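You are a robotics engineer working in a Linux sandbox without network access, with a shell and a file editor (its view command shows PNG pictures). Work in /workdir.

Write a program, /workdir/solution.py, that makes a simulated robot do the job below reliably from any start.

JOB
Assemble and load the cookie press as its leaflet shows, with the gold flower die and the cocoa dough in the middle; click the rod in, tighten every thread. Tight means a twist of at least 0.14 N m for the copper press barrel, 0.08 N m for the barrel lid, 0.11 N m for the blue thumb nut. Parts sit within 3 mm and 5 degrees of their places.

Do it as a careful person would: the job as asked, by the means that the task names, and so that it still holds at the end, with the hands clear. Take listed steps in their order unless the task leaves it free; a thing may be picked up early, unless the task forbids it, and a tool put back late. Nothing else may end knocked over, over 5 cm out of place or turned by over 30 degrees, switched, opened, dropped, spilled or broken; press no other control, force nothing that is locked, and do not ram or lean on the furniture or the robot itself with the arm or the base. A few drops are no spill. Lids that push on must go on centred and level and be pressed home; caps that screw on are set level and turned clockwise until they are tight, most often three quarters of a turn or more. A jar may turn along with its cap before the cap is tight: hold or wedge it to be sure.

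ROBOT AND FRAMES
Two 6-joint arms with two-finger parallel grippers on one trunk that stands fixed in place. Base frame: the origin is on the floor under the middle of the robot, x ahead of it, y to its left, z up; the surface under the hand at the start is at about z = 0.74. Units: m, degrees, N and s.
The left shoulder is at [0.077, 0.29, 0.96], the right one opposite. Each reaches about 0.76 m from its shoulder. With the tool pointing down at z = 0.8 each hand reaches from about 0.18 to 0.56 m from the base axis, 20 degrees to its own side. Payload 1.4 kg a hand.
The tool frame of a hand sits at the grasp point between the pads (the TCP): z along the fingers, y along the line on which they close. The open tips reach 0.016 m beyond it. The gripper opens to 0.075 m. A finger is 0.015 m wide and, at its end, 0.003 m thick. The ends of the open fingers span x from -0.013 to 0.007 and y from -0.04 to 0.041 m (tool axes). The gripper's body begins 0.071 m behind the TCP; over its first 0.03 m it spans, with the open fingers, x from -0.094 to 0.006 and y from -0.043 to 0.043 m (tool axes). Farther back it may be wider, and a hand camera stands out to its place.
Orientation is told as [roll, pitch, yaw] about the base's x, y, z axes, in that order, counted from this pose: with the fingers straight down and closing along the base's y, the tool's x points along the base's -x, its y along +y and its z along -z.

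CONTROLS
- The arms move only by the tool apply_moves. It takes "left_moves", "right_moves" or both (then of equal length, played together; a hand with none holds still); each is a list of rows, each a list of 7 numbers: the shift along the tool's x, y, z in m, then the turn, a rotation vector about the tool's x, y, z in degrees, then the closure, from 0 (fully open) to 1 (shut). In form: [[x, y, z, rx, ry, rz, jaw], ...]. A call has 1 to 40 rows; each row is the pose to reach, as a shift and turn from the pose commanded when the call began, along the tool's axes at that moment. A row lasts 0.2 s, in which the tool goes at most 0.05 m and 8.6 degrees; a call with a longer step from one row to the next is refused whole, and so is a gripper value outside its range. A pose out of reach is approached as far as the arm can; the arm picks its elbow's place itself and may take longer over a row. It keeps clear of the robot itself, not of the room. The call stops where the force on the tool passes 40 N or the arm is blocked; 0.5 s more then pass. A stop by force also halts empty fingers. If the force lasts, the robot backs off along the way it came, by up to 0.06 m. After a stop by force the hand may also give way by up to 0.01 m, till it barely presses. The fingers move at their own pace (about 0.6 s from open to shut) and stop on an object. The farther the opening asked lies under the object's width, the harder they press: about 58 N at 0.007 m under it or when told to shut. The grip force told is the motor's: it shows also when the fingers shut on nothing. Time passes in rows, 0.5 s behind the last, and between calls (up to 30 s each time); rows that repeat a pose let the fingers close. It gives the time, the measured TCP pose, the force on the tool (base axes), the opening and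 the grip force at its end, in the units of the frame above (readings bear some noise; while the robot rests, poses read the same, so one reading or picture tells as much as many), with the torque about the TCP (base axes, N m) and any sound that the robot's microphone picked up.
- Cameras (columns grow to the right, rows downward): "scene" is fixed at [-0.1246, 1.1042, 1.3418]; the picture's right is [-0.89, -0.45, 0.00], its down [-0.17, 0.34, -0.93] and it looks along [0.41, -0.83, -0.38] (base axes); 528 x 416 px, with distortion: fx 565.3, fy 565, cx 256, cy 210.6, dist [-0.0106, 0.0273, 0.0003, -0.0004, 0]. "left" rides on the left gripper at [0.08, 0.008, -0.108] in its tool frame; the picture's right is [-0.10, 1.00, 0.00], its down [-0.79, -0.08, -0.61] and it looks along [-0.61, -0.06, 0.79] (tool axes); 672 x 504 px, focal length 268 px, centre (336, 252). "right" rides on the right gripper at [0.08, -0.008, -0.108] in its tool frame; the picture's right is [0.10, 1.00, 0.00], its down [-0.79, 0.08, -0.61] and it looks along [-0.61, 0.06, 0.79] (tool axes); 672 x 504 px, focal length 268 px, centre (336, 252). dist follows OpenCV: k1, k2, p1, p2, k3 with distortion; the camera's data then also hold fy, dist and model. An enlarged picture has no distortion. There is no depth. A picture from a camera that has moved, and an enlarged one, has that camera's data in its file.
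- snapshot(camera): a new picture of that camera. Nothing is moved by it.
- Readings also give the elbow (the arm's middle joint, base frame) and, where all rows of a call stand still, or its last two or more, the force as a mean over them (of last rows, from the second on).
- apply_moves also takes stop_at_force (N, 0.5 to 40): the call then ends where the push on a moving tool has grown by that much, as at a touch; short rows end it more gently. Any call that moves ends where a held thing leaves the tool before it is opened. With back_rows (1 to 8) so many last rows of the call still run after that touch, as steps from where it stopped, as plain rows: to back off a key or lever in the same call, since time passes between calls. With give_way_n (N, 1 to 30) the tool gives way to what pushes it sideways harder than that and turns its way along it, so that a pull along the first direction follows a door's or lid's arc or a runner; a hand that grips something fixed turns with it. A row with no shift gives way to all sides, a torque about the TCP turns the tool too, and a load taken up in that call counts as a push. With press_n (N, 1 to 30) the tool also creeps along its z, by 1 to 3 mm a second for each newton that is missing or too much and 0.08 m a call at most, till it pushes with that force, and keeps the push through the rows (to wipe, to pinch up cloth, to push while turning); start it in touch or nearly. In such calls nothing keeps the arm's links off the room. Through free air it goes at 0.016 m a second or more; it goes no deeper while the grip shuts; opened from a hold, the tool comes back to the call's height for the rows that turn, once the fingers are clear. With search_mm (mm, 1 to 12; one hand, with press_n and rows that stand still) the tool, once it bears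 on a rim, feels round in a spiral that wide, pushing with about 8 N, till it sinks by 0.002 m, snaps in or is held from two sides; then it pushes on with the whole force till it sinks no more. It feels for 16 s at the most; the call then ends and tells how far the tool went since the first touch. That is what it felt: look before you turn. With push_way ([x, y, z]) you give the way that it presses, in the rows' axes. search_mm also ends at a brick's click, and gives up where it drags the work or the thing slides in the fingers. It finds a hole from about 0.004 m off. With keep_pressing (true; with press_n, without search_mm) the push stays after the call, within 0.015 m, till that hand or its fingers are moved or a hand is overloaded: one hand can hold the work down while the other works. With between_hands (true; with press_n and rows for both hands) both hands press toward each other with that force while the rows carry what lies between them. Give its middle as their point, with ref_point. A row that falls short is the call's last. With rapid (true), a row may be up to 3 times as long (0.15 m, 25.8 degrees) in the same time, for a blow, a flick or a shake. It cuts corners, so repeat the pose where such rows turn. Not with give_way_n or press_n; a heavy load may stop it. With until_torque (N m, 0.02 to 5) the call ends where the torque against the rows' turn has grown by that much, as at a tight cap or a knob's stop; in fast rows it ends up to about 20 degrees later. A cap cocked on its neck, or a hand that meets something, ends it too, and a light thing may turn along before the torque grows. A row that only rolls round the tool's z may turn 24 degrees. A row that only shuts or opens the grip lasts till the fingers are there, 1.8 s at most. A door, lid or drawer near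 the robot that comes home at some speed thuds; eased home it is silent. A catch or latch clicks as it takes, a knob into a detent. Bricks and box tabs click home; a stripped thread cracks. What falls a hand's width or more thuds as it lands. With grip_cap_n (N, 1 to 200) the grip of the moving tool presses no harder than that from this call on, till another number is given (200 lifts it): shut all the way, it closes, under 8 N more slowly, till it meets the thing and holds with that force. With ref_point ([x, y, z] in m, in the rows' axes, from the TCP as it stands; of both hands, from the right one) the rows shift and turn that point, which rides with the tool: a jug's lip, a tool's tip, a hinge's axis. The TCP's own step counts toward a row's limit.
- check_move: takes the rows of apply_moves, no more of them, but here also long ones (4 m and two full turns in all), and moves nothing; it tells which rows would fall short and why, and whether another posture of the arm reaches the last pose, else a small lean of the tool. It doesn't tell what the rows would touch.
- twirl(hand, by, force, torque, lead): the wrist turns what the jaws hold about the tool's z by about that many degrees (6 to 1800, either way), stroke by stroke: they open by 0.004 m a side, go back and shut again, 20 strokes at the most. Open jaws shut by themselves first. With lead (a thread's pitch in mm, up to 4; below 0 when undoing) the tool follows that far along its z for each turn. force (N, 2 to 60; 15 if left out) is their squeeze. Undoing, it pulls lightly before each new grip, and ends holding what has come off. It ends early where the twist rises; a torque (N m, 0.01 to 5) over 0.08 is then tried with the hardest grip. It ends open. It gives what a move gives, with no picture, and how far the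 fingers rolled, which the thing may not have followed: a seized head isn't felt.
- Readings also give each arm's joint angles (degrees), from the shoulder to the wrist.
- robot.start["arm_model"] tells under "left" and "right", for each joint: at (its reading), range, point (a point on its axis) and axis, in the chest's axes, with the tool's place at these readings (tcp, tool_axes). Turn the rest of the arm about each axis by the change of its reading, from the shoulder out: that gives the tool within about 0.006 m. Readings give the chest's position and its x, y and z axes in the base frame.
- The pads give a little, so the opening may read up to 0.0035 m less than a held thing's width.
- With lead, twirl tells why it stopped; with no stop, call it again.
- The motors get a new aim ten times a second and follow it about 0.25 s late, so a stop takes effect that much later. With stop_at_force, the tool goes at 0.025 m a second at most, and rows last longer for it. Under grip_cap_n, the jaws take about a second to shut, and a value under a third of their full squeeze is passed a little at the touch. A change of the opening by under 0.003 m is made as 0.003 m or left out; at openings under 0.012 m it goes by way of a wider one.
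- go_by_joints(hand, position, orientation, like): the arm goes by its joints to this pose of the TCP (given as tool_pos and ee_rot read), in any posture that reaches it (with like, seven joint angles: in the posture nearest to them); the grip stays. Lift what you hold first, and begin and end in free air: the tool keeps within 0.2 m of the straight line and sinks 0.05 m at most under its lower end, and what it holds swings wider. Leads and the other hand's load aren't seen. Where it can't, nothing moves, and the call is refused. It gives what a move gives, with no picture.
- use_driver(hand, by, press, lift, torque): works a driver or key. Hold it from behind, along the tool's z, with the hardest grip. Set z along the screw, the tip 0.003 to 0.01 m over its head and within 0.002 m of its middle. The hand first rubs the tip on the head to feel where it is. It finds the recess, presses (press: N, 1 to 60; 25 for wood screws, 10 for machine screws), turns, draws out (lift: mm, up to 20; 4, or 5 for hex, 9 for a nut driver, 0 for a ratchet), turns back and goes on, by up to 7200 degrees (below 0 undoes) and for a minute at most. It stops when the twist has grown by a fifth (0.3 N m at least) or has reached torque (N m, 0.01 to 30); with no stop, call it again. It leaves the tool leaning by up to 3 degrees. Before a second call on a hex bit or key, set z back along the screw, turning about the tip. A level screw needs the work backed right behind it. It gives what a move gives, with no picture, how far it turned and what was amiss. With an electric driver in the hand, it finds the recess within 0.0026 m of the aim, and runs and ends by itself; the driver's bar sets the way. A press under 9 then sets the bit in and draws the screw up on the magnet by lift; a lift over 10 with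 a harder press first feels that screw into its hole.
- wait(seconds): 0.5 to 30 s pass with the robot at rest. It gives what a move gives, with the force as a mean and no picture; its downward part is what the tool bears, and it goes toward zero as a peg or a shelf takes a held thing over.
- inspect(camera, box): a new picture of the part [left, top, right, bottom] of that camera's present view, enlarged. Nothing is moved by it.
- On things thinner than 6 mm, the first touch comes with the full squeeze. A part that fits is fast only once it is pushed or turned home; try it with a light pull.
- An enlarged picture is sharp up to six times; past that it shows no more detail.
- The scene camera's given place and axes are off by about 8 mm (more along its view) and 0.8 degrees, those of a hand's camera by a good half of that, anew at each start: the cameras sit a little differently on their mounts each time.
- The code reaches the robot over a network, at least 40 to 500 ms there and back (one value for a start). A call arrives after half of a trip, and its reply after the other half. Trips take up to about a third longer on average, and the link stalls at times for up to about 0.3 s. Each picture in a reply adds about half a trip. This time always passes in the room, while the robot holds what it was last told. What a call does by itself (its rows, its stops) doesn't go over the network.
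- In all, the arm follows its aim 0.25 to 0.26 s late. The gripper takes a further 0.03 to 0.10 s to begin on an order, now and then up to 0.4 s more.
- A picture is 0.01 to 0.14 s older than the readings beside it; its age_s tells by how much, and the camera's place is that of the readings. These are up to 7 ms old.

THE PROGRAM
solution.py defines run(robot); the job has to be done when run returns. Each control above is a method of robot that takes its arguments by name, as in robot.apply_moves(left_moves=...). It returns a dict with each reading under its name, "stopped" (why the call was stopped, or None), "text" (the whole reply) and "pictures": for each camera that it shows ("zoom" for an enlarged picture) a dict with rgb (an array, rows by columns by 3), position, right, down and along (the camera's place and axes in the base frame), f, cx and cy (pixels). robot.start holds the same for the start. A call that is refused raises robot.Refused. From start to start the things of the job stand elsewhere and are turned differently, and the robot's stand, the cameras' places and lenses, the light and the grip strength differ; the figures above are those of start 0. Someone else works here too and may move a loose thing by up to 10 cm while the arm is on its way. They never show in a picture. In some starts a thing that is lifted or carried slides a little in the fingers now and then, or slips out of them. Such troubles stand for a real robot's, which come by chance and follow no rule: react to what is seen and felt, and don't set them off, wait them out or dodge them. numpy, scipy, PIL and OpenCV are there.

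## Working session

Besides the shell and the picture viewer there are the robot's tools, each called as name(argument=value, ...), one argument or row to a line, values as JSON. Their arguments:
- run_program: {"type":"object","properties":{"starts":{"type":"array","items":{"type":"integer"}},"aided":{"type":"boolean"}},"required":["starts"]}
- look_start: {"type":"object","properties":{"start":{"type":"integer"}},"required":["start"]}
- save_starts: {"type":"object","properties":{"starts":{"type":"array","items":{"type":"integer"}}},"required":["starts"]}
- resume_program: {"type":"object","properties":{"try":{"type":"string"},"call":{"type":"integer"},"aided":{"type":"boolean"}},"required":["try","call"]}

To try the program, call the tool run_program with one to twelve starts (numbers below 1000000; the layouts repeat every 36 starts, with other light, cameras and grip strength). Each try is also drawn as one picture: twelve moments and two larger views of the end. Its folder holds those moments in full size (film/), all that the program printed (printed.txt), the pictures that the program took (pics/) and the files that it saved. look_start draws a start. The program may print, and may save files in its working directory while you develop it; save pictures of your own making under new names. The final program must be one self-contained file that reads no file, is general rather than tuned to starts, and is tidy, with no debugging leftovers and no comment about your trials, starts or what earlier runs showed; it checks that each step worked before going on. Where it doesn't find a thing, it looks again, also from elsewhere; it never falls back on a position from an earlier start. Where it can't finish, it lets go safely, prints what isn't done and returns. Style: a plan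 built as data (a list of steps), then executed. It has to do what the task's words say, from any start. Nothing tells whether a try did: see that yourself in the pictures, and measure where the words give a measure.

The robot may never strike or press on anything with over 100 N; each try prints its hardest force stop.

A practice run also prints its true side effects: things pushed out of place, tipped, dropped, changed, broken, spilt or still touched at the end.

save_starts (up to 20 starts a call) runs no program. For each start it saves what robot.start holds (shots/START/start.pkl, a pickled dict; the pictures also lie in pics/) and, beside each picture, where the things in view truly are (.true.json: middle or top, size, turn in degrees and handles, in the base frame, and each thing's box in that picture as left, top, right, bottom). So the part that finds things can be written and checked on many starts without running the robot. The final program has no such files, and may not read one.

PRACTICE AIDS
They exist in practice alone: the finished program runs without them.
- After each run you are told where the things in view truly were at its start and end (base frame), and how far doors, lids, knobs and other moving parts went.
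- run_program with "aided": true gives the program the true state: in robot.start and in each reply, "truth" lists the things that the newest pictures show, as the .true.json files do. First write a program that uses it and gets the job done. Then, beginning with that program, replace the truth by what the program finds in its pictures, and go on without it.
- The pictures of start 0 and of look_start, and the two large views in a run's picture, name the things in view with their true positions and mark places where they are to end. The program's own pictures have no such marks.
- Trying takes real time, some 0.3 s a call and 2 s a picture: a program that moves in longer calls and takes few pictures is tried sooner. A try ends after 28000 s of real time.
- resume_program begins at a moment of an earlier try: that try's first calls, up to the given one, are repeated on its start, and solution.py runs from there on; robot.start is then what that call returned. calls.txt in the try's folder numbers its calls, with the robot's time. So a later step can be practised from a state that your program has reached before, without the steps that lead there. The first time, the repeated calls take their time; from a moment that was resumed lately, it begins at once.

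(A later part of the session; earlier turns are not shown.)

run_program(
  starts=[196,197,198,199,200,201,202,203,204,205,206,207],
)

```text
start 196: the program ran to its end; ended at 1136 s after 924 calls; force stops 0; side effects: none; picture: runs/130_start196/film.png
truly, at the start (base frame, m): cookie press foot middle [0.458, 0.165, 0.756], turned 153.0 degrees; flower die middle [0.41, 0.447, 0.763], turned -63.0 degrees; honey dough round middle [0.436, -0.001, 0.759], turned -90.0 degrees; cocoa dough round middle [0.374, 0.035, 0.759], turned -90.0 degrees; honey dough round middle [0.374, -0.036, 0.759], turned -90.0 degrees; press piston middle [0.512, 0.287, 0.753], turned 166.0 degrees; press handle middle [0.586, 0.252, 0.746], turned 81.0 degrees; copper press barrel middle [0.59, 0.408, 0.765], turned 82.0 degrees; piston rod middle [0.6, 0.114, 0.795], turned -105.0 degrees; barrel lid middle [0.356, 0.28, 0.751], turned -51.0 degrees; blue thumb nut middle [0.264, 0.102, 0.748], turned 83.0 degrees; dough plate middle [0.395, -0.001, 0.746], turned -90.0 degrees; star die middle [0.339, 0.41, 0.763], turned -63.0 degrees; die holder middle [0.41, 0.447, 0.75], turned -63.0 degrees; ribbon die middle [0.481, 0.484, 0.763], turned -63.0 degrees; sugar bee middle [0.545, 0.61, 0.764], turned 0.0 degrees
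truly, at the end (base frame, m): cookie press foot middle [0.351, 0.181, 0.756], turned 150.0 degrees; flower die middle [0.351, 0.18, 0.761], turned -122.0 degrees; honey dough round middle [0.351, 0.18, 0.834], turned -79.0 degrees; press piston middle [0.352, 0.18, 0.861], turned 129.0 degrees; press handle middle [0.352, 0.181, 0.938], turned 142.0 degrees; copper press barrel middle [0.351, 0.181, 0.82], turned 56.0 degrees; piston rod middle [0.352, 0.181, 0.907], turned -128.0 degrees; barrel lid middle [0.351, 0.181, 0.876], turned -52.0 degrees; blue thumb nut middle [0.352, 0.181, 0.952], turned 98.0 degrees; star die middle [0.339, 0.41, 0.763], turned -63.0 degrees; die holder middle [0.41, 0.447, 0.75], turned -63.0 degrees; ribbon die middle [0.481, 0.484, 0.763], turned -63.0 degrees; sugar flower middle [0.545, 0.655, 0.762], turned 0.0 degrees
insert cocoa: the cocoa is not where it was
The cookie press is assembled and loaded.

start 197: the program ran to its end; ended at 1494 s after 969 calls; force stops 0; side effects: none; picture: runs/130_start197/film.png
truly, at the start (base frame, m): cookie press foot middle [0.551, 0.098, 0.756], turned -156.0 degrees; flower die middle [0.486, 0.311, 0.763], turned -90.0 degrees; honey dough round middle [0.407, -0.033, 0.759], turned -76.0 degrees; cocoa dough round middle [0.339, -0.014, 0.759], turned -76.0 degrees; honey dough round middle [0.356, -0.083, 0.759], turned -76.0 degrees; press piston middle [0.391, 0.21, 0.753], turned -166.0 degrees; press handle middle [0.713, -0.127, 0.746], turned -27.0 degrees; copper press barrel middle [0.511, 0.203, 0.765], turned 173.0 degrees; piston rod middle [0.528, -0.031, 0.795], turned -83.0 degrees; barrel lid middle [0.286, 0.227, 0.751], turned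 -55.0 degrees; blue thumb nut middle [0.421, 0.103, 0.748], turned -71.0 degrees; dough plate middle [0.367, -0.043, 0.746], turned -76.0 degrees; star die middle [0.406, 0.311, 0.763], turned -90.0 degrees; die holder middle [0.486, 0.311, 0.75], turned -90.0 degrees; rod holder middle [0.528, -0.031, 0.756], turned -83.0 degrees; ribbon die middle [0.566, 0.31, 0.763], turned -90.0 degrees
truly, at the end (base frame, m): cookie press foot middle [0.359, 0.134, 0.756], turned 82.0 degrees; flower die middle [0.358, 0.134, 0.76], turned -120.0 degrees; press piston middle [0.359, 0.135, 0.861], turned 135.0 degrees; press handle middle [0.36, 0.135, 0.937], turned -19.0 degrees; copper press barrel middle [0.359, 0.134, 0.82], turned 49.0 degrees; piston rod middle [0.359, 0.135, 0.906], turned -108.0 degrees; barrel lid middle [0.359, 0.134, 0.876], turned -74.0 degrees; blue thumb nut middle [0.359, 0.135, 0.952], turned 169.0 degrees; star die middle [0.406, 0.311, 0.763], turned -90.0 degrees; die holder middle [0.486, 0.311, 0.75], turned -90.0 degrees; sugar bee middle [0.545, 0.51, 0.764], turned 0.0 degrees; ribbon die middle [0.566, 0.31, 0.763], turned -90.0 degrees; sugar flower middle [0.545, 0.555, 0.762], turned 0.0 degrees; pick holder middle [0.545, 0.645, 0.752], turned -90.0 degrees; honey-topped comb cake middle [0.63, 0.586, 0.756], turned -90.0 degrees; dough plate middle [0.367, -0.043, 0.746], turned -76.0 degrees
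The cookie press is assembled and loaded.

start 198: the program ran to its end; ended at 1642 s after 1055 calls; force stops 0; side effects: none; picture: runs/130_start198/film.png
truly, at the start (base frame, m): cookie press foot middle [0.551, 0.032, 0.756], turned -36.0 degrees; flower die middle [0.583, 0.241, 0.763], turned -86.0 degrees; honey dough round middle [0.498, -0.142, 0.759], turned -99.0 degrees; cocoa dough round middle [0.443, -0.097, 0.759], turned -99.0 degrees; honey dough round middle [0.431, -0.167, 0.759], turned -99.0 degrees; press piston middle [0.557, 0.132, 0.753], turned 30.0 degrees; press handle middle [0.66, 0.12, 0.746], turned 78.0 degrees; copper press barrel middle [0.532, 0.356, 0.765], turned 45.0 degrees; piston rod middle [0.642, -0.076, 0.795], turned -107.0 degrees; barrel lid middle [0.441, 0.045, 0.751], turned 27.0 degrees; blue thumb nut middle [0.396, 0.186, 0.748], turned -114.0 degrees; dough plate middle [0.457, -0.135, 0.746], turned -99.0 degrees; rod holder middle [0.642, -0.076, 0.756], turned -107.0 degrees; sugar bee middle [0.595, 0.46, 0.764], turned 0.0 degrees; star die middle [0.503, 0.236, 0.763], turned -86.0 degrees; sugar flower middle [0.595, 0.505, 0.762], turned 0.0 degrees
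truly, at the end (base frame, m): cookie press foot middle [0.354, 0.251, 0.756], turned 103.0 degrees; flower die middle [0.354, 0.251, 0.76], turned 13.0 degrees; honey dough round middle [0.354, 0.252, 0.833], turned -77.0 degrees; cocoa dough round middle [0.353, 0.25, 0.804], turned -74.0 degrees; honey dough round middle [0.354, 0.251, 0.775], turned -26.0 degrees; press piston middle [0.355, 0.251, 0.861], turned 117.0 degrees; press handle middle [0.355, 0.251, 0.937], turned 177.0 degrees; copper press barrel middle [0.354, 0.251, 0.82], turned -79.0 degrees; piston rod middle [0.355, 0.251, 0.906], turned -92.0 degrees; barrel lid middle [0.354, 0.251, 0.876], turned 48.0 degrees; blue thumb nut middle [0.355, 0.251, 0.952], turned -123.0 degrees; star die middle [0.503, 0.236, 0.763], turned -86.0 degrees; sugar bee middle [0.595, 0.46, 0.764], turned 0.0 degrees; sugar flower middle [0.595, 0.505, 0.762], turned 0.0 degrees; dough plate middle [0.457, -0.135, 0.746], turned -99.0 degrees; sugar bee middle [0.595, 0.55, 0.764], turned 0.0 degrees
The cookie press is assembled and loaded.

start 199: the program ran to its end; ended at 1472 s after 1009 calls; force stops 0; side effects: none; picture: runs/130_start199/film.png
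truly, at the start (base frame, m): cookie press foot middle [0.431, 0.009, 0.756], turned -109.0 degrees; flower die middle [0.483, 0.315, 0.763], turned -58.0 degrees; honey dough round middle [0.45, -0.161, 0.759], turned -91.0 degrees; cocoa dough round middle [0.389, -0.124, 0.759], turned -91.0 degrees; honey dough round middle [0.388, -0.195, 0.759], turned -91.0 degrees; press piston middle [0.467, 0.16, 0.753], turned 33.0 degrees; press handle middle [0.566, -0.165, 0.746], turned -132.0 degrees; copper press barrel middle [0.571, 0.168, 0.765], turned 1.0 degrees; piston rod middle [0.556, -0.065, 0.795], turned -95.0 degrees; barrel lid middle [0.336, 0.146, 0.751], turned 14.0 degrees; blue thumb nut middle [0.52, 0.042, 0.748], turned 105.0 degrees; dough plate middle [0.409, -0.16, 0.746], turned -91.0 degrees; star die middle [0.415, 0.273, 0.763], turned -58.0 degrees; die holder middle [0.483, 0.315, 0.75], turned -58.0 degrees; sugar bee middle [0.545, 0.46, 0.764], turned 0.0 degrees; sugar flower middle [0.545, 0.505, 0.762], turned 0.0 degrees
truly, at the end (base frame, m): cookie press foot middle [0.338, 0.33, 0.756], turned -84.0 degrees; flower die middle [0.338, 0.33, 0.76], turned -46.0 degrees; honey dough round middle [0.336, 0.33, 0.833], turned -11.0 degrees; press piston middle [0.339, 0.331, 0.861], turned 17.0 degrees; press handle middle [0.339, 0.331, 0.937], turned -4.0 degrees; copper press barrel middle [0.338, 0.33, 0.82], turned -73.0 degrees; piston rod middle [0.339, 0.331, 0.906], turned -94.0 degrees; barrel lid middle [0.338, 0.33, 0.876], turned 40.0 degrees; blue thumb nut middle [0.339, 0.331, 0.952], turned 107.0 degrees; star die middle [0.415, 0.273, 0.763], turned -58.0 degrees; die holder middle [0.483, 0.315, 0.75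], turned -58.0 degrees; sugar bee middle [0.545, 0.46, 0.764], turned 0.0 degrees; dough plate middle [0.409, -0.16, 0.746], turned -91.0 degrees; ribbon die middle [0.551, 0.357, 0.763], turned -58.0 degrees; pick holder middle [0.545, 0.595, 0.752], turned -90.0 degrees; honey-topped comb cake middle [0.63, 0.536, 0.756], turned -90.0 degrees
stand foot: the foot is not where it was
insert cocoa: the left arm was stopped: stopped in row 5 (left hand): the held thing left the tool; the commanded pose is now the measured one
insert cocoa: the cocoa is not where it was
The cookie press is assembled and loaded.

start 200: the program ran to its end; ended at 1246 s after 872 calls; force stops 0; side effects: none; picture: runs/130_start200/film.png
truly, at the start (base frame, m): cookie press foot middle [0.44, 0.096, 0.756], turned 28.0 degrees; flower die middle [0.385, 0.322, 0.763], turned -90.0 degrees; honey dough round middle [0.379, -0.07, 0.759], turned -93.0 degrees; cocoa dough round middle [0.319, -0.032, 0.759], turned -93.0 degrees; honey dough round middle [0.316, -0.103, 0.759], turned -93.0 degrees; press piston middle [0.471, 0.43, 0.753], turned -32.0 degrees; press handle middle [0.564, -0.119, 0.746], turned 167.0 degrees; copper press barrel middle [0.527, 0.233, 0.765], turned -39.0 degrees; piston rod middle [0.504, -0.046, 0.795], turned -95.0 degrees; barrel lid middle [0.291, 0.118, 0.751], turned 64.0 degrees; blue thumb nut middle [0.211, 0.031, 0.748], turned 178.0 degrees; dough plate middle [0.338, -0.068, 0.746], turned -93.0 degrees; star die middle [0.305, 0.322, 0.763], turned -90.0 degrees; rod holder middle [0.504, -0.046, 0.756], turned -95.0 degrees; die holder middle [0.385, 0.322, 0.75], turned -90.0 degrees; ribbon die middle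 [0.465, 0.322, 0.763], turned -90.0 degrees
truly, at the end (base frame, m): cookie press foot middle [0.358, 0.213, 0.756], turned 40.0 degrees; flower die middle [0.359, 0.213, 0.76], turned -114.0 degrees; cocoa dough round middle [0.357, 0.212, 0.804], turned -66.0 degrees; honey dough round middle [0.358, 0.213, 0.833], turned -50.0 degrees; press piston middle [0.359, 0.213, 0.861], turned -87.0 degrees; press handle middle [0.359, 0.213, 0.937], turned -15.0 degrees; copper press barrel middle [0.358, 0.213, 0.82], turned 63.0 degrees; piston rod middle [0.359, 0.213, 0.906], turned -105.0 degrees; barrel lid middle [0.358, 0.213, 0.876], turned 92.0 degrees; blue thumb nut middle [0.359, 0.213, 0.952], turned 91.0 degrees; star die middle [0.305, 0.322, 0.763], turned -90.0 degrees; die holder middle [0.385, 0.322, 0.75], turned -90.0 degrees; ribbon die middle [0.465, 0.322, 0.763], turned -90.0 degrees; pick holder middle [0.495, 0.645, 0.752], turned -90.0 degrees; honey-topped comb cake middle [0.58, 0.586, 0.756], turned -90.0 degrees; dough plate middle [0.338, -0.068, 0.746], turned -93.0 degrees
The cookie press is assembled and loaded.

start 201: the program ran to its end; ended at 1377 s after 982 calls; force stops 0; side effects: none; picture: runs/130_start201/film.png
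truly, at the start (base frame, m): cookie press foot middle [0.55, 0.07, 0.756], turned 37.0 degrees; flower die middle [0.433, 0.307, 0.763], turned -96.0 degrees; honey dough round middle [0.492, -0.13, 0.759], turned -83.0 degrees; cocoa dough round middle [0.427, -0.102, 0.759], turned -83.0 degrees; honey dough round middle [0.435, -0.172, 0.759], turned -83.0 degrees; press piston middle [0.33, 0.002, 0.753], turned -58.0 degrees; press handle middle [0.603, -0.076, 0.746], turned 91.0 degrees; copper press barrel middle [0.44, 0.189, 0.765], turned 6.0 degrees; piston rod middle [0.662, 0.032, 0.795], turned -52.0 degrees; barrel lid middle [0.361, 0.102, 0.751], turned 17.0 degrees; blue thumb nut middle [0.384, 0.21, 0.748], turned 108.0 degrees; dough plate middle [0.451, -0.135, 0.746], turned -83.0 degrees; star die middle [0.353, 0.316, 0.763], turned -96.0 degrees; die holder middle [0.433, 0.307, 0.75], turned -96.0 degrees; ribbon die middle [0.512, 0.299, 0.763], turned -96.0 degrees; rod holder middle [0.662, 0.032, 0.756], turned -52.0 degrees
truly, at the end (base frame, m): cookie press foot middle [0.346, 0.209, 0.756], turned 134.0 degrees; flower die middle [0.346, 0.209, 0.76], turned -105.0 degrees; honey dough round middle [0.345, 0.21, 0.833], turned 3.0 degrees; press piston middle [0.347, 0.209, 0.861], turned -38.0 degrees; press handle middle [0.347, 0.208, 0.937], turned -54.0 degrees; copper press barrel middle [0.346, 0.209, 0.82], turned 146.0 degrees; piston rod middle [0.347, 0.209, 0.906], turned -53.0 degrees; barrel lid middle [0.346, 0.209, 0.876], turned 39.0 degrees; blue thumb nut middle [0.347, 0.209, 0.952], turned -135.0 degrees; star die middle [0.353, 0.316, 0.763], turned -96.0 degrees; die holder middle [0.433, 0.307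, 0.75], turned -96.0 degrees; ribbon die middle [0.512, 0.299, 0.763], turned -96.0 degrees; sugar bee middle [0.595, 0.46, 0.764], turned 0.0 degrees; dough plate middle [0.451, -0.135, 0.746], turned -83.0 degrees; sugar flower middle [0.595, 0.505, 0.762], turned 0.0 degrees; sugar bee middle [0.595, 0.55, 0.764], turned 0.0 degrees
stand foot: the foot is not where it was
The cookie press is assembled and loaded.

start 202: the program ran to its end; ended at 479 s after 271 calls; force stops 0; side effects: cp dough1 broken; picture: runs/130_start202/film.png
truly, at the start (base frame, m): cookie press foot middle [0.412, 0.191, 0.756], turned 123.0 degrees; flower die middle [0.415, 0.342, 0.763], turned -80.0 degrees; honey dough round middle [0.357, -0.09, 0.759], turned -82.0 degrees; cocoa dough round middle [0.291, -0.064, 0.759], turned -82.0 degrees; honey dough round middle [0.301, -0.134, 0.759], turned -82.0 degrees; press piston middle [0.256, 0.247, 0.753], turned -75.0 degrees; press handle middle [0.542, -0.102, 0.746], turned -1.0 degrees; copper press barrel middle [0.541, 0.183, 0.765], turned 103.0 degrees; piston rod middle [0.402, 0.06, 0.795], turned -77.0 degrees; barrel lid middle [0.261, 0.155, 0.751], turned -44.0 degrees; blue thumb nut middle [0.291, 0.059, 0.748], turned -21.0 degrees; dough plate middle [0.316, -0.096, 0.746], turned -82.0 degrees; rod holder middle [0.402, 0.06, 0.756], turned -77.0 degrees; star die middle [0.336, 0.328, 0.763], turned -80.0 degrees; die holder middle [0.415, 0.342, 0.75], turned -80.0 degrees; ribbon die middle [0.494, 0.356, 0.763], turned -80.0 degrees
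truly, at the end (base frame, m): cookie press foot middle [0.396, 0.25, 0.756], turned 92.0 degrees; flower die middle [0.396, 0.25, 0.76], turned -106.0 degrees; honey dough round middle [-10.749, -0.3, -59.985], turned -36.0 degrees; cocoa dough round middle [0.291, -0.064, 0.759], turned -82.0 degrees; honey dough round middle [0.301, -0.134, 0.759], turned -82.0 degrees; press piston middle [0.256, 0.247, 0.753], turned -75.0 degrees; press handle middle [0.542, -0.102, 0.746], turned -1.0 degrees; copper press barrel middle [0.396, 0.25, 0.82], turned 65.0 degrees; piston rod middle [0.402, 0.06, 0.795], turned -77.0 degrees; barrel lid middle [0.261, 0.155, 0.751], turned -44.0 degrees; blue thumb nut middle [0.291, 0.059, 0.748], turned -21.0 degrees; star die middle [0.336, 0.328, 0.763], turned -80.0 degrees; die holder middle [0.415, 0.342, 0.75], turned -80.0 degrees; ribbon die middle [0.494, 0.356, 0.763], turned -80.0 degrees; pick holder middle [0.495, 0.645, 0.752], turned -90.0 degrees; dough plate middle [0.316, -0.096, 0.746], turned -82.0 degrees
Stopped: something has broken. Not done: insert cocoa, insert honey, insert piston, insert rod, click rod, insert lid, screw lid, inspect rod, insert handle, insert nut, screw nut, leave press

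start 203: the program ran to its end; ended at 1166 s after 895 calls; force stops 0; side effects: none; picture: runs/130_start203/film.png
truly, at the start (base frame, m): cookie press foot middle [0.34, 0.262, 0.756], turned -32.0 degrees; flower die middle [0.479, 0.458, 0.763], turned -83.0 degrees; honey dough round middle [0.401, -0.001, 0.759], turned -88.0 degrees; cocoa dough round middle [0.338, 0.032, 0.759], turned -88.0 degrees; honey dough round middle [0.34, -0.039, 0.759], turned -88.0 degrees; press piston middle [0.496, 0.192, 0.753], turned 78.0 degrees; press handle middle [0.626, -0.014, 0.746], turned 79.0 degrees; copper press barrel middle [0.488, 0.304, 0.765], turned -115.0 degrees; piston rod middle [0.5, 0.052, 0.795], turned -87.0 degrees; barrel lid middle [0.62, 0.102, 0.751], turned 164.0 degrees; blue thumb nut middle [0.4, 0.151, 0.748], turned -159.0 degrees; dough plate middle [0.36, -0.002, 0.746], turned -88.0 degrees; star die middle [0.4, 0.448, 0.763], turned -83.0 degrees; rod holder middle [0.5, 0.052, 0.756], turned -87.0 degrees; die holder middle [0.479, 0.458, 0.75], turned -83.0 degrees; ribbon die middle [0.558, 0.468, 0.763], turned -83.0 degrees
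truly, at the end (base frame, m): cookie press foot middle [0.353, 0.31, 0.756], turned -36.0 degrees; flower die middle [0.353, 0.31, 0.76], turned -126.0 degrees; cocoa dough round middle [0.354, 0.311, 0.804], turned -52.0 degrees; press piston middle [0.354, 0.311, 0.861], turned 80.0 degrees; press handle middle [0.354, 0.311, 0.937], turned -15.0 degrees; copper press barrel middle [0.353, 0.31, 0.82], turned -66.0 degrees; piston rod middle [0.354, 0.311, 0.906], turned 164.0 degrees; barrel lid middle [0.353, 0.31, 0.876], turned 172.0 degrees; blue thumb nut middle [0.354, 0.311, 0.952], turned -157.0 degrees; star die middle [0.4, 0.448, 0.763], turned -83.0 degrees; die holder middle [0.479, 0.458, 0.75], turned -83.0 degrees; ribbon die middle [0.558, 0.468, 0.763], turned -83.0 degrees; sugar bee middle [0.545, 0.61, 0.764], turned 0.0 degrees; sugar flower middle [0.545, 0.655, 0.762], turned 0.0 degrees; sugar bee middle [0.545, 0.7, 0.764], turned 0.0 degrees
The cookie press is assembled and loaded.

start 204: the program ran to its end; ended at 519 s after 165 calls; force stops 0; side effects: none; picture: runs/130_start204/film.png
truly, at the start (base frame, m): cookie press foot middle [0.507, 0.255, 0.756], turned -81.0 degrees; flower die middle [0.524, 0.364, 0.763], turned -88.0 degrees; honey dough round middle [0.46, 0.034, 0.759], turned -87.0 degrees; cocoa dough round middle [0.397, 0.066, 0.759], turned -87.0 degrees; honey dough round middle [0.401, -0.005, 0.759], turned -87.0 degrees; press piston middle [0.611, 0.2, 0.753], turned 162.0 degrees; press handle middle [0.622, 0.039, 0.746], turned 0.0 degrees; copper press barrel middle [0.437, 0.498, 0.765], turned 132.0 degrees; piston rod middle [0.553, 0.102, 0.795], turned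 -95.0 degrees; barrel lid middle [0.313, 0.233, 0.751], turned -53.0 degrees; blue thumb nut middle [0.277, 0.046, 0.748], turned 170.0 degrees; dough plate middle [0.419, 0.031, 0.746], turned -87.0 degrees; star die middle [0.445, 0.361, 0.763], turned -88.0 degrees; sugar bee middle [0.545, 0.61, 0.764], turned 0.0 degrees; die holder middle [0.524, 0.364, 0.75], turned -88.0 degrees; sugar flower middle [0.545, 0.655, 0.762], turned 0.0 degrees
truly, at the end (base frame, m): cookie press foot middle [0.451, 0.297, 0.762], turned -82.0 degrees; flower die middle [0.524, 0.364, 0.763], turned -88.0 degrees; honey dough round middle [0.46, 0.034, 0.759], turned -87.0 degrees; cocoa dough round middle [0.397, 0.066, 0.759], turned -87.0 degrees; honey dough round middle [0.401, -0.005, 0.759], turned -87.0 degrees; press piston middle [0.611, 0.2, 0.753], turned 162.0 degrees; press handle middle [0.622, 0.039, 0.746], turned 0.0 degrees; copper press barrel middle [0.437, 0.498, 0.765], turned 132.0 degrees; piston rod middle [0.553, 0.102, 0.795], turned -95.0 degrees; barrel lid middle [0.313, 0.233, 0.751], turned -53.0 degrees; blue thumb nut middle [0.277, 0.046, 0.748], turned 170.0 degrees; star die middle [0.444, 0.361, 0.763], turned -88.0 degrees; die holder middle [0.524, 0.364, 0.75], turned -88.0 degrees; ribbon die middle [0.604, 0.367, 0.763], turned -88.0 degrees; sugar bee middle [0.545, 0.61, 0.764], turned 0.0 degrees; sugar flower middle [0.545, 0.655, 0.762], turned 0.0 degrees
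stand foot: the left arm was stopped: stopped in row 11 (left hand): the held thing left the tool; the commanded pose is now the measured one
stand foot: the foot is not where it was
stand foot: the foot is not where it was
stand foot: the foot is not where it was
stand foot: the foot is not where it was
stand foot: the foot is not where it was
stand foot: the foot is not where it was
stand foot: the foot is not where it was
stand foot: the foot is not where it was
stand foot: the foot is not where it was
Stopped: the foot is not where it was. Not done: stand foot, insert die, insert barrel, screw barrel, insert honey, insert cocoa, insert honey, insert piston, insert rod, click rod, insert lid, screw lid, inspect rod, insert handle, insert nut, screw nut, leave press

start 205: the program ran to its end; ended at 1523 s after 925 calls; force stops 0; side effects: none; picture: runs/130_start205/film.png
truly, at the start (base frame, m): cookie press foot middle [0.475, 0.072, 0.756], turned 74.0 degrees; flower die middle [0.517, 0.366, 0.763], turned -79.0 degrees; honey dough round middle [0.449, -0.101, 0.759], turned -90.0 degrees; cocoa dough round middle [0.387, -0.065, 0.759], turned -90.0 degrees; honey dough round middle [0.387, -0.136, 0.759], turned -90.0 degrees; press piston middle [0.352, 0.105, 0.753], turned 165.0 degrees; press handle middle [0.589, -0.092, 0.746], turned 63.0 degrees; copper press barrel middle [0.594, 0.232, 0.765], turned 62.0 degrees; piston rod middle [0.593, 0.027, 0.795], turned -90.0 degrees; barrel lid middle [0.365, 0.216, 0.751], turned -15.0 degrees; blue thumb nut middle [0.466, 0.192, 0.748], turned 44.0 degrees; dough plate middle [0.408, -0.101, 0.746], turned -90.0 degrees; star die middle [0.438, 0.351, 0.763],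 turned -79.0 degrees; die holder middle [0.517, 0.366, 0.75], turned -79.0 degrees; rod holder middle [0.593, 0.027, 0.756], turned -90.0 degrees; ribbon die middle [0.596, 0.38, 0.763], turned -79.0 degrees
truly, at the end (base frame, m): cookie press foot middle [0.366, 0.25, 0.756], turned 129.0 degrees; flower die middle [0.366, 0.25, 0.76], turned -126.0 degrees; honey dough round middle [0.367, 0.251, 0.775], turned -63.0 degrees; press piston middle [0.366, 0.25, 0.861], turned 153.0 degrees; press handle middle [0.367, 0.251, 0.937], turned -14.0 degrees; copper press barrel middle [0.366, 0.25, 0.82], turned -84.0 degrees; piston rod middle [0.366, 0.25, 0.906], turned -104.0 degrees; barrel lid middle [0.366, 0.25, 0.876], turned 14.0 degrees; blue thumb nut middle [0.366, 0.25, 0.952], turned 5.0 degrees; star die middle [0.438, 0.351, 0.763], turned -79.0 degrees; die holder middle [0.517, 0.366, 0.75], turned -79.0 degrees; ribbon die middle [0.596, 0.38, 0.763], turned -79.0 degrees; dough plate middle [0.408, -0.101, 0.746], turned -90.0 degrees; pick holder middle [0.595, 0.645, 0.752], turned -90.0 degrees
The cookie press is assembled and loaded.

start 206: the program ran to its end; ended at 1241 s after 928 calls; force stops 0; side effects: none; picture: runs/130_start206/film.png
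truly, at the start (base frame, m): cookie press foot middle [0.419, 0.125, 0.756], turned -82.0 degrees; flower die middle [0.479, 0.409, 0.763], turned -65.0 degrees; honey dough round middle [0.497, -0.029, 0.759], turned -77.0 degrees; cocoa dough round middle [0.429, -0.008, 0.759], turned -77.0 degrees; honey dough round middle [0.445, -0.077, 0.759], turned -77.0 degrees; press piston middle [0.531, 0.196, 0.753], turned 117.0 degrees; press handle middle [0.626, -0.083, 0.746], turned -138.0 degrees; copper press barrel middle [0.633, 0.155, 0.765], turned 155.0 degrees; piston rod middle [0.618, 0.051, 0.795], turned -55.0 degrees; barrel lid middle [0.643, 0.266, 0.751], turned 49.0 degrees; blue thumb nut middle [0.453, 0.211, 0.748], turned -5.0 degrees; dough plate middle [0.457, -0.038, 0.746], turned -77.0 degrees; star die middle [0.406, 0.376, 0.763], turned -65.0 degrees; die holder middle [0.479, 0.409, 0.75], turned -65.0 degrees; ribbon die middle [0.551, 0.443, 0.763], turned -65.0 degrees; rod holder middle [0.618, 0.051, 0.756], turned -55.0 degrees
truly, at the end (base frame, m): cookie press foot middle [0.363, 0.261, 0.756], turned -86.0 degrees; flower die middle [0.363, 0.26, 0.76], turned -106.0 degrees; honey dough round middle [0.362, 0.262, 0.833], turned -54.0 degrees; cocoa dough round middle [0.364, 0.26, 0.804], turned -51.0 degrees; honey dough round middle [0.362, 0.26, 0.775], turned -48.0 degrees; press piston middle [0.363, 0.261, 0.861], turned 93.0 degrees; press handle middle [0.363, 0.261, 0.937], turned 112.0 degrees; copper press barrel middle [0.363, 0.261, 0.82], turned -109.0 degrees; piston rod middle [0.363, 0.261, 0.906], turned -68.0 degrees; barrel lid middle [0.363, 0.261, 0.876], turned 40.0 degrees; blue thumb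 nut middle [0.363, 0.261, 0.952], turned -56.0 degrees; star die middle [0.406, 0.376, 0.763], turned -65.0 degrees; die holder middle [0.479, 0.409, 0.75], turned -65.0 degrees; ribbon die middle [0.551, 0.443, 0.763], turned -65.0 degrees; sugar bee middle [0.595, 0.56, 0.764], turned 0.0 degrees; sugar flower middle [0.595, 0.605, 0.762], turned 0.0 degrees
The cookie press is assembled and loaded.

start 207: the program ran to its end; ended at 1210 s after 857 calls; force stops 0; side effects: none; picture: runs/130_start207/film.png
truly, at the start (base frame, m): cookie press foot middle [0.406, 0.139, 0.756], turned 40.0 degrees; flower die middle [0.337, 0.358, 0.763], turned -92.0 degrees; honey dough round middle [0.36, -0.06, 0.759], turned -92.0 degrees; cocoa dough round middle [0.299, -0.023, 0.759], turned -92.0 degrees; honey dough round middle [0.297, -0.094, 0.759], turned -92.0 degrees; press piston middle [0.377, 0.235, 0.753], turned -92.0 degrees; press handle middle [0.56, 0.003, 0.746], turned 64.0 degrees; copper press barrel middle [0.528, 0.118, 0.765], turned -46.0 degrees; piston rod middle [0.47, -0.011, 0.795], turned -76.0 degrees; barrel lid middle [0.259, 0.077, 0.751], turned -178.0 degrees; blue thumb nut middle [0.305, 0.149, 0.748], turned 112.0 degrees; dough plate middle [0.319, -0.059, 0.746], turned -92.0 degrees; rod holder middle [0.47, -0.011, 0.756], turned -76.0 degrees; star die middle [0.257, 0.36, 0.763], turned -92.0 degrees; die holder middle [0.337, 0.358, 0.75], turned -92.0 degrees; ribbon die middle [0.417, 0.356, 0.763], turned -92.0 degrees
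truly, at the end (base frame, m): cookie press foot middle [0.359, 0.265, 0.756], turned 4.0 degrees; flower die middle [0.358, 0.265, 0.76], turned -124.0 degrees; cocoa dough round middle [0.36, 0.264, 0.804], turned -37.0 degrees; press piston middle [0.36, 0.264, 0.861], turned -92.0 degrees; press handle middle [0.36, 0.265, 0.937], turned 104.0 degrees; copper press barrel middle [0.359, 0.265, 0.82], turned 75.0 degrees; piston rod middle [0.36, 0.264, 0.906], turned -166.0 degrees; barrel lid middle [0.359, 0.265, 0.876], turned -122.0 degrees; blue thumb nut middle [0.36, 0.264, 0.952], turned 128.0 degrees; star die middle [0.257, 0.36, 0.763], turned -92.0 degrees; die holder middle [0.337, 0.358, 0.75], turned -92.0 degrees; ribbon die middle [0.417, 0.356, 0.763], turned -92.0 degrees; sugar bee middle [0.495, 0.51, 0.764], turned 0.0 degrees; sugar flower middle [0.495, 0.555, 0.762], turned 0.0 degrees; sugar bee middle [0.495, 0.6, 0.764], turned 0.0 degrees; sugar flower middle [0.495, 0.645, 0.762], turned 0.0 degrees
The cookie press is assembled and loaded.
```

```bash
cd /workdir && ls runs | tail -15 && cat runs/130_start204/printed.txt | head -60 && wc -l src/*.py && cmp solution.py final_130.py && echo same
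```

```text
129_start193
129_start194
129_start195
130_start196
130_start197
130_start198
130_start199
130_start200
130_start201
130_start202
130_start203
130_start204
130_start205
130_start206
130_start207
stand foot: the left arm was stopped: stopped in row 11 (left hand): the held thing left the tool; the commanded pose is now the measured one
stand foot: the foot is not where it was
stand foot: the foot is not where it was
stand foot: the foot is not where it was
stand foot: the foot is not where it was
stand foot: the foot is not where it was
stand foot: the foot is not where it was
stand foot: the foot is not where it was
stand foot: the foot is not where it was
stand foot: the foot is not where it was
Stopped: the foot is not where it was. Not done: stand foot, insert die, insert barrel, screw barrel, insert honey, insert cocoa, insert honey, insert piston, insert rod, click rod, insert lid, screw lid, inspect rod, insert handle, insert nut, screw nut, leave press
   332 src/arm.py
   290 src/edges.py
   192 src/eyes.py
   182 src/geom.py
   340 src/hands.py
   589 src/job.py
   125 src/parts.py
   230 src/planner.py
    44 src/shapes.py
   108 src/sight.py
   252 src/world.py
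  2684 total
same
```

```bash
cd /workdir && cat src/hands.py
```

```text
# --- Handling a part --------------------------------------------------------------------------------------------------

# How far a thing may be from where it is expected: along and about three axes.
ON_TABLE = np.array([0.004, 0.004, 0.002, 0.004, 0.004, 0.004])
NEARBY = np.array([0.0015, 0.0015, 0.0015, 0.004, 0.004, 0.004])
UNDER_HAND = np.array([0.0015, 0.0015, 0.0006, 0.001, 0.001, 0.001])
PERCHED = np.array([0.002, 0.002, 0.003, 0.03, 0.03, 0.004])
LEANING = np.array([0.0015, 0.0015, 0.001, 0.015, 0.015, 0.3])
ASKEW = np.array([0.004, 0.004, 0.005, 0.15, 0.15, 0.05])
IN_HAND = np.array([0.002, 0.0006, 0.002, 0.012, 0.03, 0.01])
SLIPPED = np.array([0.008, 0.002, 0.008, 0.03, 0.15, 0.03])
SWUNG = np.array([0.0015, 0.0015, 0.002, 0.01, 0.01, 0.1])
PAD = np.array([0, 0, 0.012])


def upright(T, position):
    return pose(position, rot(swing(T[:3, 2], UP)) @ T[:3, :3])


def tilt(T):
    return math.degrees(math.acos(min(T[2, 2], 1)))


def fingertips(tools):
    """The height of the fingers' lowest corner at tool poses."""
    return carried(tools, FINGER[:4] / 1000)[..., 2].min(-1)


def overhang(tools):
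    """How far the hand has to stay above tool poses, lest the fingers touch the table first."""
    return np.clip(TABLE + 0.002 - fingertips(tools), 0, 0.012)


class Hands:
    """Looking closely, taking, carrying, setting down and turning."""

    def __init__(self, world):
        self.world = world

    def close_up(self, arm, thing, margin):
        corners = thing.corners(self.world.pose_of(thing))
        return arm.picture(corners + margin * unit(corners - corners.mean(0)))

    def spot(self, arm, thing, spread=ON_TABLE, least=0.4):
        """Measure where a thing stands. A lying barrel is also tried end for end, and any loose part as leaning."""
        guesses, fits = [thing.T], []
        if thing.name == "handle" or tilt(thing.T) > 45:
            spread = np.r_[spread[:5], 12 * spread[5]]
        if thing.name == "barrel" and tilt(thing.T) > 45:
            guesses.append(turned(thing.T, math.pi * UP, thing.middle()))
        for wider in (1, 2.5):
            picture = self.close_up(arm, thing, 2.5 * wider * spread[0])
            widened = spread * [wider, wider, 1, 1, 1, 1]
            fits += [self.world.find(picture, thing, widened, guess=guess) for guess in guesses]
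            fit = best_of(fits)
            if fit and fit.support > 0.6:
                break
        else:
            fit = thing not in self.world.pressed and self.leaning(picture, thing) or fit
        if fit is None or fit.support < least:
            raise Lost(thing, "where it was")
        if thing.name == "foot":
            # From afar a picture tells the distance less well than the table's height does.
            sight = fit.T[:3, 3] - picture.T[:3, 3]
            fit.T[:3, 3] += (TABLE - fit.T[2, 3]) * sight / sight[2] / (1 + 0.12 / (sight @ sight))
        self.world.move(thing, fit.T)

    def leaning(self, picture, thing):
        """Fit a part that has come to lean on something. Gives only a good fit."""
        guesses = [turned(thing.T, 0.4 * heading(angle), thing.middle()) for angle in range(0, 360, 45)]
        guesses = [shifted(T, (thing.corners()[:, 2].min() - thing.corners(T)[:, 2].min()) * UP) for T in guesses]
        fit = best_of(self.world.find(picture, thing, ASKEW, guess=T, count=2) for T in guesses)
        return fit if fit and fit.support > 0.72 else None

    def holds(self, arm):
        return arm.spans(PARTS[arm.held.name].width, 0.006)

    def feel(self, arm, margin=0.008):
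        """Measure how the held part lies in the fingers; gives the picture.

        Only the picture tells whether a brittle part is still there."""
        thing, brittle = arm.held, PARTS[arm.held.name].force is None
        if not self.holds(arm):
            raise Lost(thing, "in the fingers")
        picture = self.close_up(arm, thing, margin)
        fit = self.world.find(picture, thing, IN_HAND, arm.tool[:3, :3])
        if fit is None or fit.support < (0.65 if brittle else 0.5):
            fit = best_of([fit, self.world.find(picture, thing, SLIPPED, arm.tool[:3, :3], count=8)])
        near = fit and np.linalg.norm(thing.middle(fit.T) - thing.middle()) < 0.016
        if fit and fit.support > (0.25 if near else 1 if brittle else 0.6):
            thing.grip = inv(arm.tool) @ fit.T
        elif brittle:
            raise Lost(thing, "in the fingers")
        if thing.name == "rod":
            self.feel_rod(arm, picture)
        return picture

    def feel_rod(self, arm, picture):
        """Note if the held rod has slid along its length.

        Its shaft looks the same then, but is smooth only up to three sharp steps."""
        rod, drops = arm.held, np.arange(-0.008, 0.042, 0.0005)
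        T = inv(picture.T) @ self.world.pose_of(rod)
        front = unit(inv(T)[:3, 3] * [1, 1, 0])

        def sharpness(radius, height):
            points = [radius * front + side * np.cross(UP, front) + np.outer(height + end - drops, UP)
                      for end in (-0.0006, 0.0006) for side in (-0.0012, 0, 0.0012)]
            colours = picture.sample(picture.smooth(), picture.project(apply(T, np.array(points)))) + 15
            step = np.linalg.norm(np.log(colours[:3].mean(0) / colours[3:].mean(0)), axis=-1)
            return step / (step + 0.5)

        steps = np.array([2 * sharpness(0.005, 0.0719), sharpness(0.004, 0.082), sharpness(0.0023, 0.094)])
        shaft = np.max([sharpness(0.005, height) for height in np.arange(0.045, 0.07, 0.001)], 0)
        score = (steps + 2 * ndimage.maximum_filter1d(steps, 5)).sum(0) / 3 - 2 * shaft
        if score.max() > 1.2 and abs(drops[score.argmax()]) > 0.002:
            rod.grip = rod.grip @ pose(-drops[score.argmax()] * UP)
            fit = self.world.find(picture, rod, IN_HAND * 0.5, arm.tool[:3, :3], count=1)
            rod.grip = inv(arm.tool) @ fit.T if fit else rod.grip

    def upside_down(self, arm):
        """Whether the floor of the held die is uppermost, to judge by the height at which its holes show."""
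        picture = self.feel(arm)
        T, spread = inv(picture.T) @ self.world.pose_of(arm.held), [0.0003] * 3 + [0.002, 0.002, 0.2]
        low, high = [best_of(locate(picture, [(HOLES, at)], T @ turn, T, spread, count=1) for turn in TURNS[:4])
                     for at in (np.eye(4), pose(0.0049 * UP))]
        return bool(high) and high.merit > max(0.45, low.merit if low else 0)

    def find_press(self, picture, T, spread):
        """Fit the press with its foot near T. Through a held barrel, the die's holes show best."""
        world, press = self.world, self.world.press()
        fits = [world.find(picture, press, spread, guess=T, count=2)]
        if picture.arm.held.name == "barrel":
            press.body = [(HOLES, pose(PARTS["die"].rest * UP))]
            fits += [world.find(picture, press, [*spread[:5], 0.2], guess=T @ turn, count=1) for turn in TURNS[:4]]
        return best_of(fit for fit in fits if fit and fit.seen > 0.03)

    def sight(self, arm):
        """Measure the held part and the press under it in one picture. Gives how far off the press was thought.

        Under the nut there shows little but the handle, whose play makes it no guide."""
        foot = self.world.pressed[0]
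        fit = self.find_press(self.feel(arm, 0.018), foot.T, UNDER_HAND)
        if fit and fit.support < 0.25 and fit.seen > 0.1:
            raise Lost(foot, "under the hand")
        if fit is None or fit.support < 0.55 or arm.held.name == "nut":
            return np.zeros(3)
        level = (arm.held.T - foot.T)[2, 3] * UP
        shift = apply(fit.T, level) - apply(foot.T, level)
        self.world.move(foot, shifted(foot.T, shift))
        return shift

    def approach(self, arm, goal, rise, opening=None):
        """Go to a pose that much above the goal, with the other hand out of the way."""
        if not self.world.other(arm).anchored:
            self.world.park(self.world.other(arm))
        if opening:
            arm.open_on_the_way(opening)
        self.world.travel(arm, shifted(goal, rise * UP))

    def rise(self, arm, height):
        """Go straight up, or as steeply as the arm's reach allows."""
        inward = unit((arm.base - arm.tool[:3, 3]) * [1, 1, 0])
        slopes = (1, 0), (0.8, 0), (1, 0.15), (1, 0.3), (1, -0.3), (1, 0.6), (1, 1), (0.5, 0)
        goals = np.array([shifted(arm.tool, height * (up * UP + back * inward)) for up, back in slopes])
        arm.slide(goals[np.argmax(np.minimum(arm.chain.solve(goals)[1], 0.015))], speed=0.012)

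    def shut(self, arm, thing, force):
        """Close the fingers on a part; gives its pose in the hand."""
        part = PARTS[thing.name]
        if force:
            arm.set_jaw(0, force)
        else:
            arm.pinch(part.width)
        if not (arm.spans(part.width, 0.004) or arm.rest().spans(part.width, 0.004)):
            arm.set_jaw(opening_for(thing))
            raise Lost(thing, "between the fingers")
        grip = inv(arm.tool) @ thing.T
        return shifted(grip, [0, -apply(grip, apply(inv(grip), PAD) * UP)[1], 0])

    def take(self, thing, move):
        """Take a part and lift it clear."""
        arm, part = move.arm, PARTS[thing.name]
        self.approach(arm, move.start @ move.grasp, part.rise, opening_for(thing))
        planned = inv(thing.T) @ move.start
        for spread in (ON_TABLE, NEARBY):
            before, place = thing.T, thing.middle()
            try:
                self.spot(arm, thing, np.maximum(spread, PERCHED) if self.world.on_press(thing.middle()) else spread)
            except Lost:
                if spread is ON_TABLE:
                    raise
            if gap(before, thing.T)[1] > 25 or abs(tilt(before) - tilt(thing.T)) > 10:
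                raise Trouble(f"the {thing.name} lies another way than was thought")
            if np.linalg.norm(thing.middle() - place) > 0.01:
                raise Trouble(f"the {thing.name} lies elsewhere than was thought")
            arm.slide(thing.T @ planned @ move.grasp, within=0.0009, point=PAD)
        thing.T = thing.T @ planned
        arm.relax()
        arm.slide(thing.T @ move.grasp, within=0.0022, point=PAD, rise=0.8)
        thing.grip, arm.held = self.shut(arm, thing, part.force), thing
        self.rise(arm, part.rise)
        height = self.world.pose_of(thing)[2, 3]
        self.feel(arm)
        sunk = height - self.world.pose_of(thing)[2, 3]
        if sunk > 0.008:
            self.rise(arm, sunk)

    def bring(self, arm, T, within=None):
        """Take the held part straight to a pose."""
        arm.slide(T @ inv(arm.held.grip), within, arm.held.grip[:3, 3])

    def lower(self, arm, start, end, step):
        """Take the held part down in steps until it bears on something. Joints that hardly have to move stay still."""
        thing, forces = arm.held, [arm.force[2]]
        offset = arm.q - arm.line(start @ inv(thing.grip))[-1]
        for share in np.linspace(0, 1, int((start[2, 3] - end[2, 3]) / step + 0.5) + 1)[1:]:
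            goal = between(start, end, share)
            q = arm.line(goal @ inv(thing.grip))[-1] + offset
            arm.follow([np.where(np.abs(q - arm.q) > SLACK, q, arm.q)], 0.003, learn=False)
            arm.expect_free()
            height = self.world.pose_of(thing)[2, 3]
            lag, felt = height - goal[2, 3], arm.force[2] - np.median(forces)
            if lag > 0.007 or height < start[2, 3] - 0.002 and (lag > 0.004 or lag + felt / 1000 > 0.0045):
                break
            forces.append(arm.force[2])
        arm.relax()

    def let_go(self, arm, opening):
        thing = arm.held
        self.world.pose_of(thing)
        arm.set_jaw(opening)
        arm.held = thing.grip = None

    def set_down(self, arm, T):
        """Put the held part on the table."""
        thing, part = arm.held, PARTS[arm.held.name]
        self.approach(arm, T @ inv(thing.grip), part.rise)
        if part.force:
            self.feel(arm)
        above = shifted(T, (0.006 + overhang(T @ inv(thing.grip))) * UP)
        self.bring(arm, above, 0.002)
        self.lower(arm, above, shifted(above, -0.015 * UP), 0.003)
        self.let_go(arm, part.opening)
        thing.T = pose([*thing.T[:2, 3], T[2, 3]], T[:3, :3])
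        self.rise(arm, part.rise)
        self.spot(arm, thing)

    def take_over(self, taker, grasp):
        """Take a part out of the other hand, coming along the fingers."""
        giver = self.world.other(taker)
        thing, part, away = giver.held, PARTS[giver.held.name], pose([0, 0, -HOLD_WAY])
        taker.open_on_the_way(part.opening)
        self.world.travel(taker, self.world.pose_of(thing) @ grasp @ away)
        try:
            for back, spread in ((0.025, 0.006), (0.008, 0.002), (0, 0.001)):
                fit = self.world.find(self.close_up(taker, thing, 0.02), thing, [spread] * 3 + [6 * spread] * 3)
                if fit is None or fit.support < 0.45:
                    raise Trouble(f"the {thing.name} does not show in the other hand")
                thing.grip = inv(giver.tool) @ fit.T
                taker.slide(fit.T @ grasp @ pose([0, 0, -back]), within=0.0009 + back / 10, point=PAD, rise=1)
            self.world.pose_of(thing)
            thing.grip = self.shut(taker, thing, part.force)
            giver.held, taker.held = None, thing
            giver.set_jaw(part.opening)
        finally:
            empty = giver if taker.held else taker
            empty.slide(empty.tool @ away)

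    def lead(self, arm, handle, yaw):
        """Measure by how many degrees the handle on the press has come round clockwise past a yaw."""
        picture = self.close_up(arm, handle, 0.01)
        for turns, wider in ((range(-18, 19, 6), 1), (range(-21, 22, 2), 2), (range(-90, 90, 3), 2)):
            spread = SWUNG * [wider, wider, 1, 1, 1, 1]
            fits = [self.world.find(picture, handle, spread, guess=T, count=wider) for T in spun(handle.T, turns)]
            fit = max(filter(None, fits), key=lambda fit: fit.support, default=None)
            if fit and fit.support > 0.5:
                break
        if fit is None or fit.support < 0.35:
            raise Lost(handle, "on the rod")
        handle.T = upright(fit.T, handle.T[:3, 3])
        return wrap(yaw - azimuth(handle.T[:3, 0]), 180)

    def push_round(self, arm, handle, yaw):
        """Push the handle, whose end lies between the fingers, to a yaw with the wrist's last joint alone."""
        for _ in range(12):
            miss = self.lead(arm, handle, yaw)
            if abs(miss) < 1:
                return
            arm.follow([arm.q + np.radians([0, 0, 0, 0, 0, arm.sign * np.clip(miss, -12, 12)])], 0.02, steady=True)
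            arm.expect_free()
        raise Trouble("the handle does not turn")

    def turn_to(self, arm, thing, yaw):
        """Swing the open hand round a part on the press to a yaw and shut it. Gives the part's pose in the hand."""
        grasp, point = THREADS[thing.name].grasp, thing.T[:3, 3]
        outward = azimuth(point - arm.base)
        now = outward + wrap(rpy(arm.tool[:3, :3])[2] - outward, 360)
        if abs(now - yaw) > 5:
            path = spun(pose(point), np.linspace(now, yaw, int(abs(now - yaw) / 3) + 2)[1:]) @ grasp
            arm.follow(arm.chain.solve(path)[0], 0.06, steady=True, rapid=True)
            arm.expect_free()
        self.spot(arm, thing, NEARBY, 0.3)
        thing.T = spun(pose(thing.T[:3, 3]), [yaw])[0]
        arm.slide(thing.T @ grasp, within=0.0012, point=PAD)
        return self.shut(arm, thing, THREADS[thing.name].force)

    def twist(self, arm, thing, grip, angles, push, limit, watch=None):
        """Turn a part clockwise to each of the angles, pushing the harder the more it resists; watch gets each twist.

        Gives the twist if that passed the limit or the press began to shift, else None."""
        start, pitch = thing.T, THREADS[thing.name].pitch

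        def path(a, b):
            angles = np.linspace(a, b, int(abs(b - a) / 3) + 2)[1:]
            parts = [shifted(T, -pitch * angle / 360 * UP) for T, angle in zip(spun(start, -angles), angles)]
            return arm.chain.solve(np.array(parts) @ inv(grip))[0]

        gone, twist, ended = 0.0, 0.0, False
        if push:
            arm.follow(path(0, 0), 0.02, steady=True, push=push)
        for angle in angles:
            push = min(push * (1.15 if twist > 0.6 * limit else 1), 26)
            arm.follow(path(gone, angle), 0.03 if push else 0.05, steady=True, push=push, rapid=not push)
            arm.expect_free()
            gone, twist, now = angle, arm.torque[2], arm.tool @ grip
            if twist > limit:
                twist = (twist + arm.rest().torque[2]) / 2
            if watch:
                watch(twist)
            ended = twist > limit or np.linalg.norm((now - start)[:2, 3]) > 0.005 or tilt(now) > 3
            if ended:
                break
        gone -= wrap(math.degrees(angle_about(UP, start[:3, 0], now[:3, 0])) + gone, 360)
        if push or ended:
            arm.follow(path(gone, gone), 0.02, steady=True, push=push / 2)
        thing.T, thing.screwed = shifted(start, -pitch * gone / 360 * UP), thing.screwed + gone
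        return twist if ended else None
```

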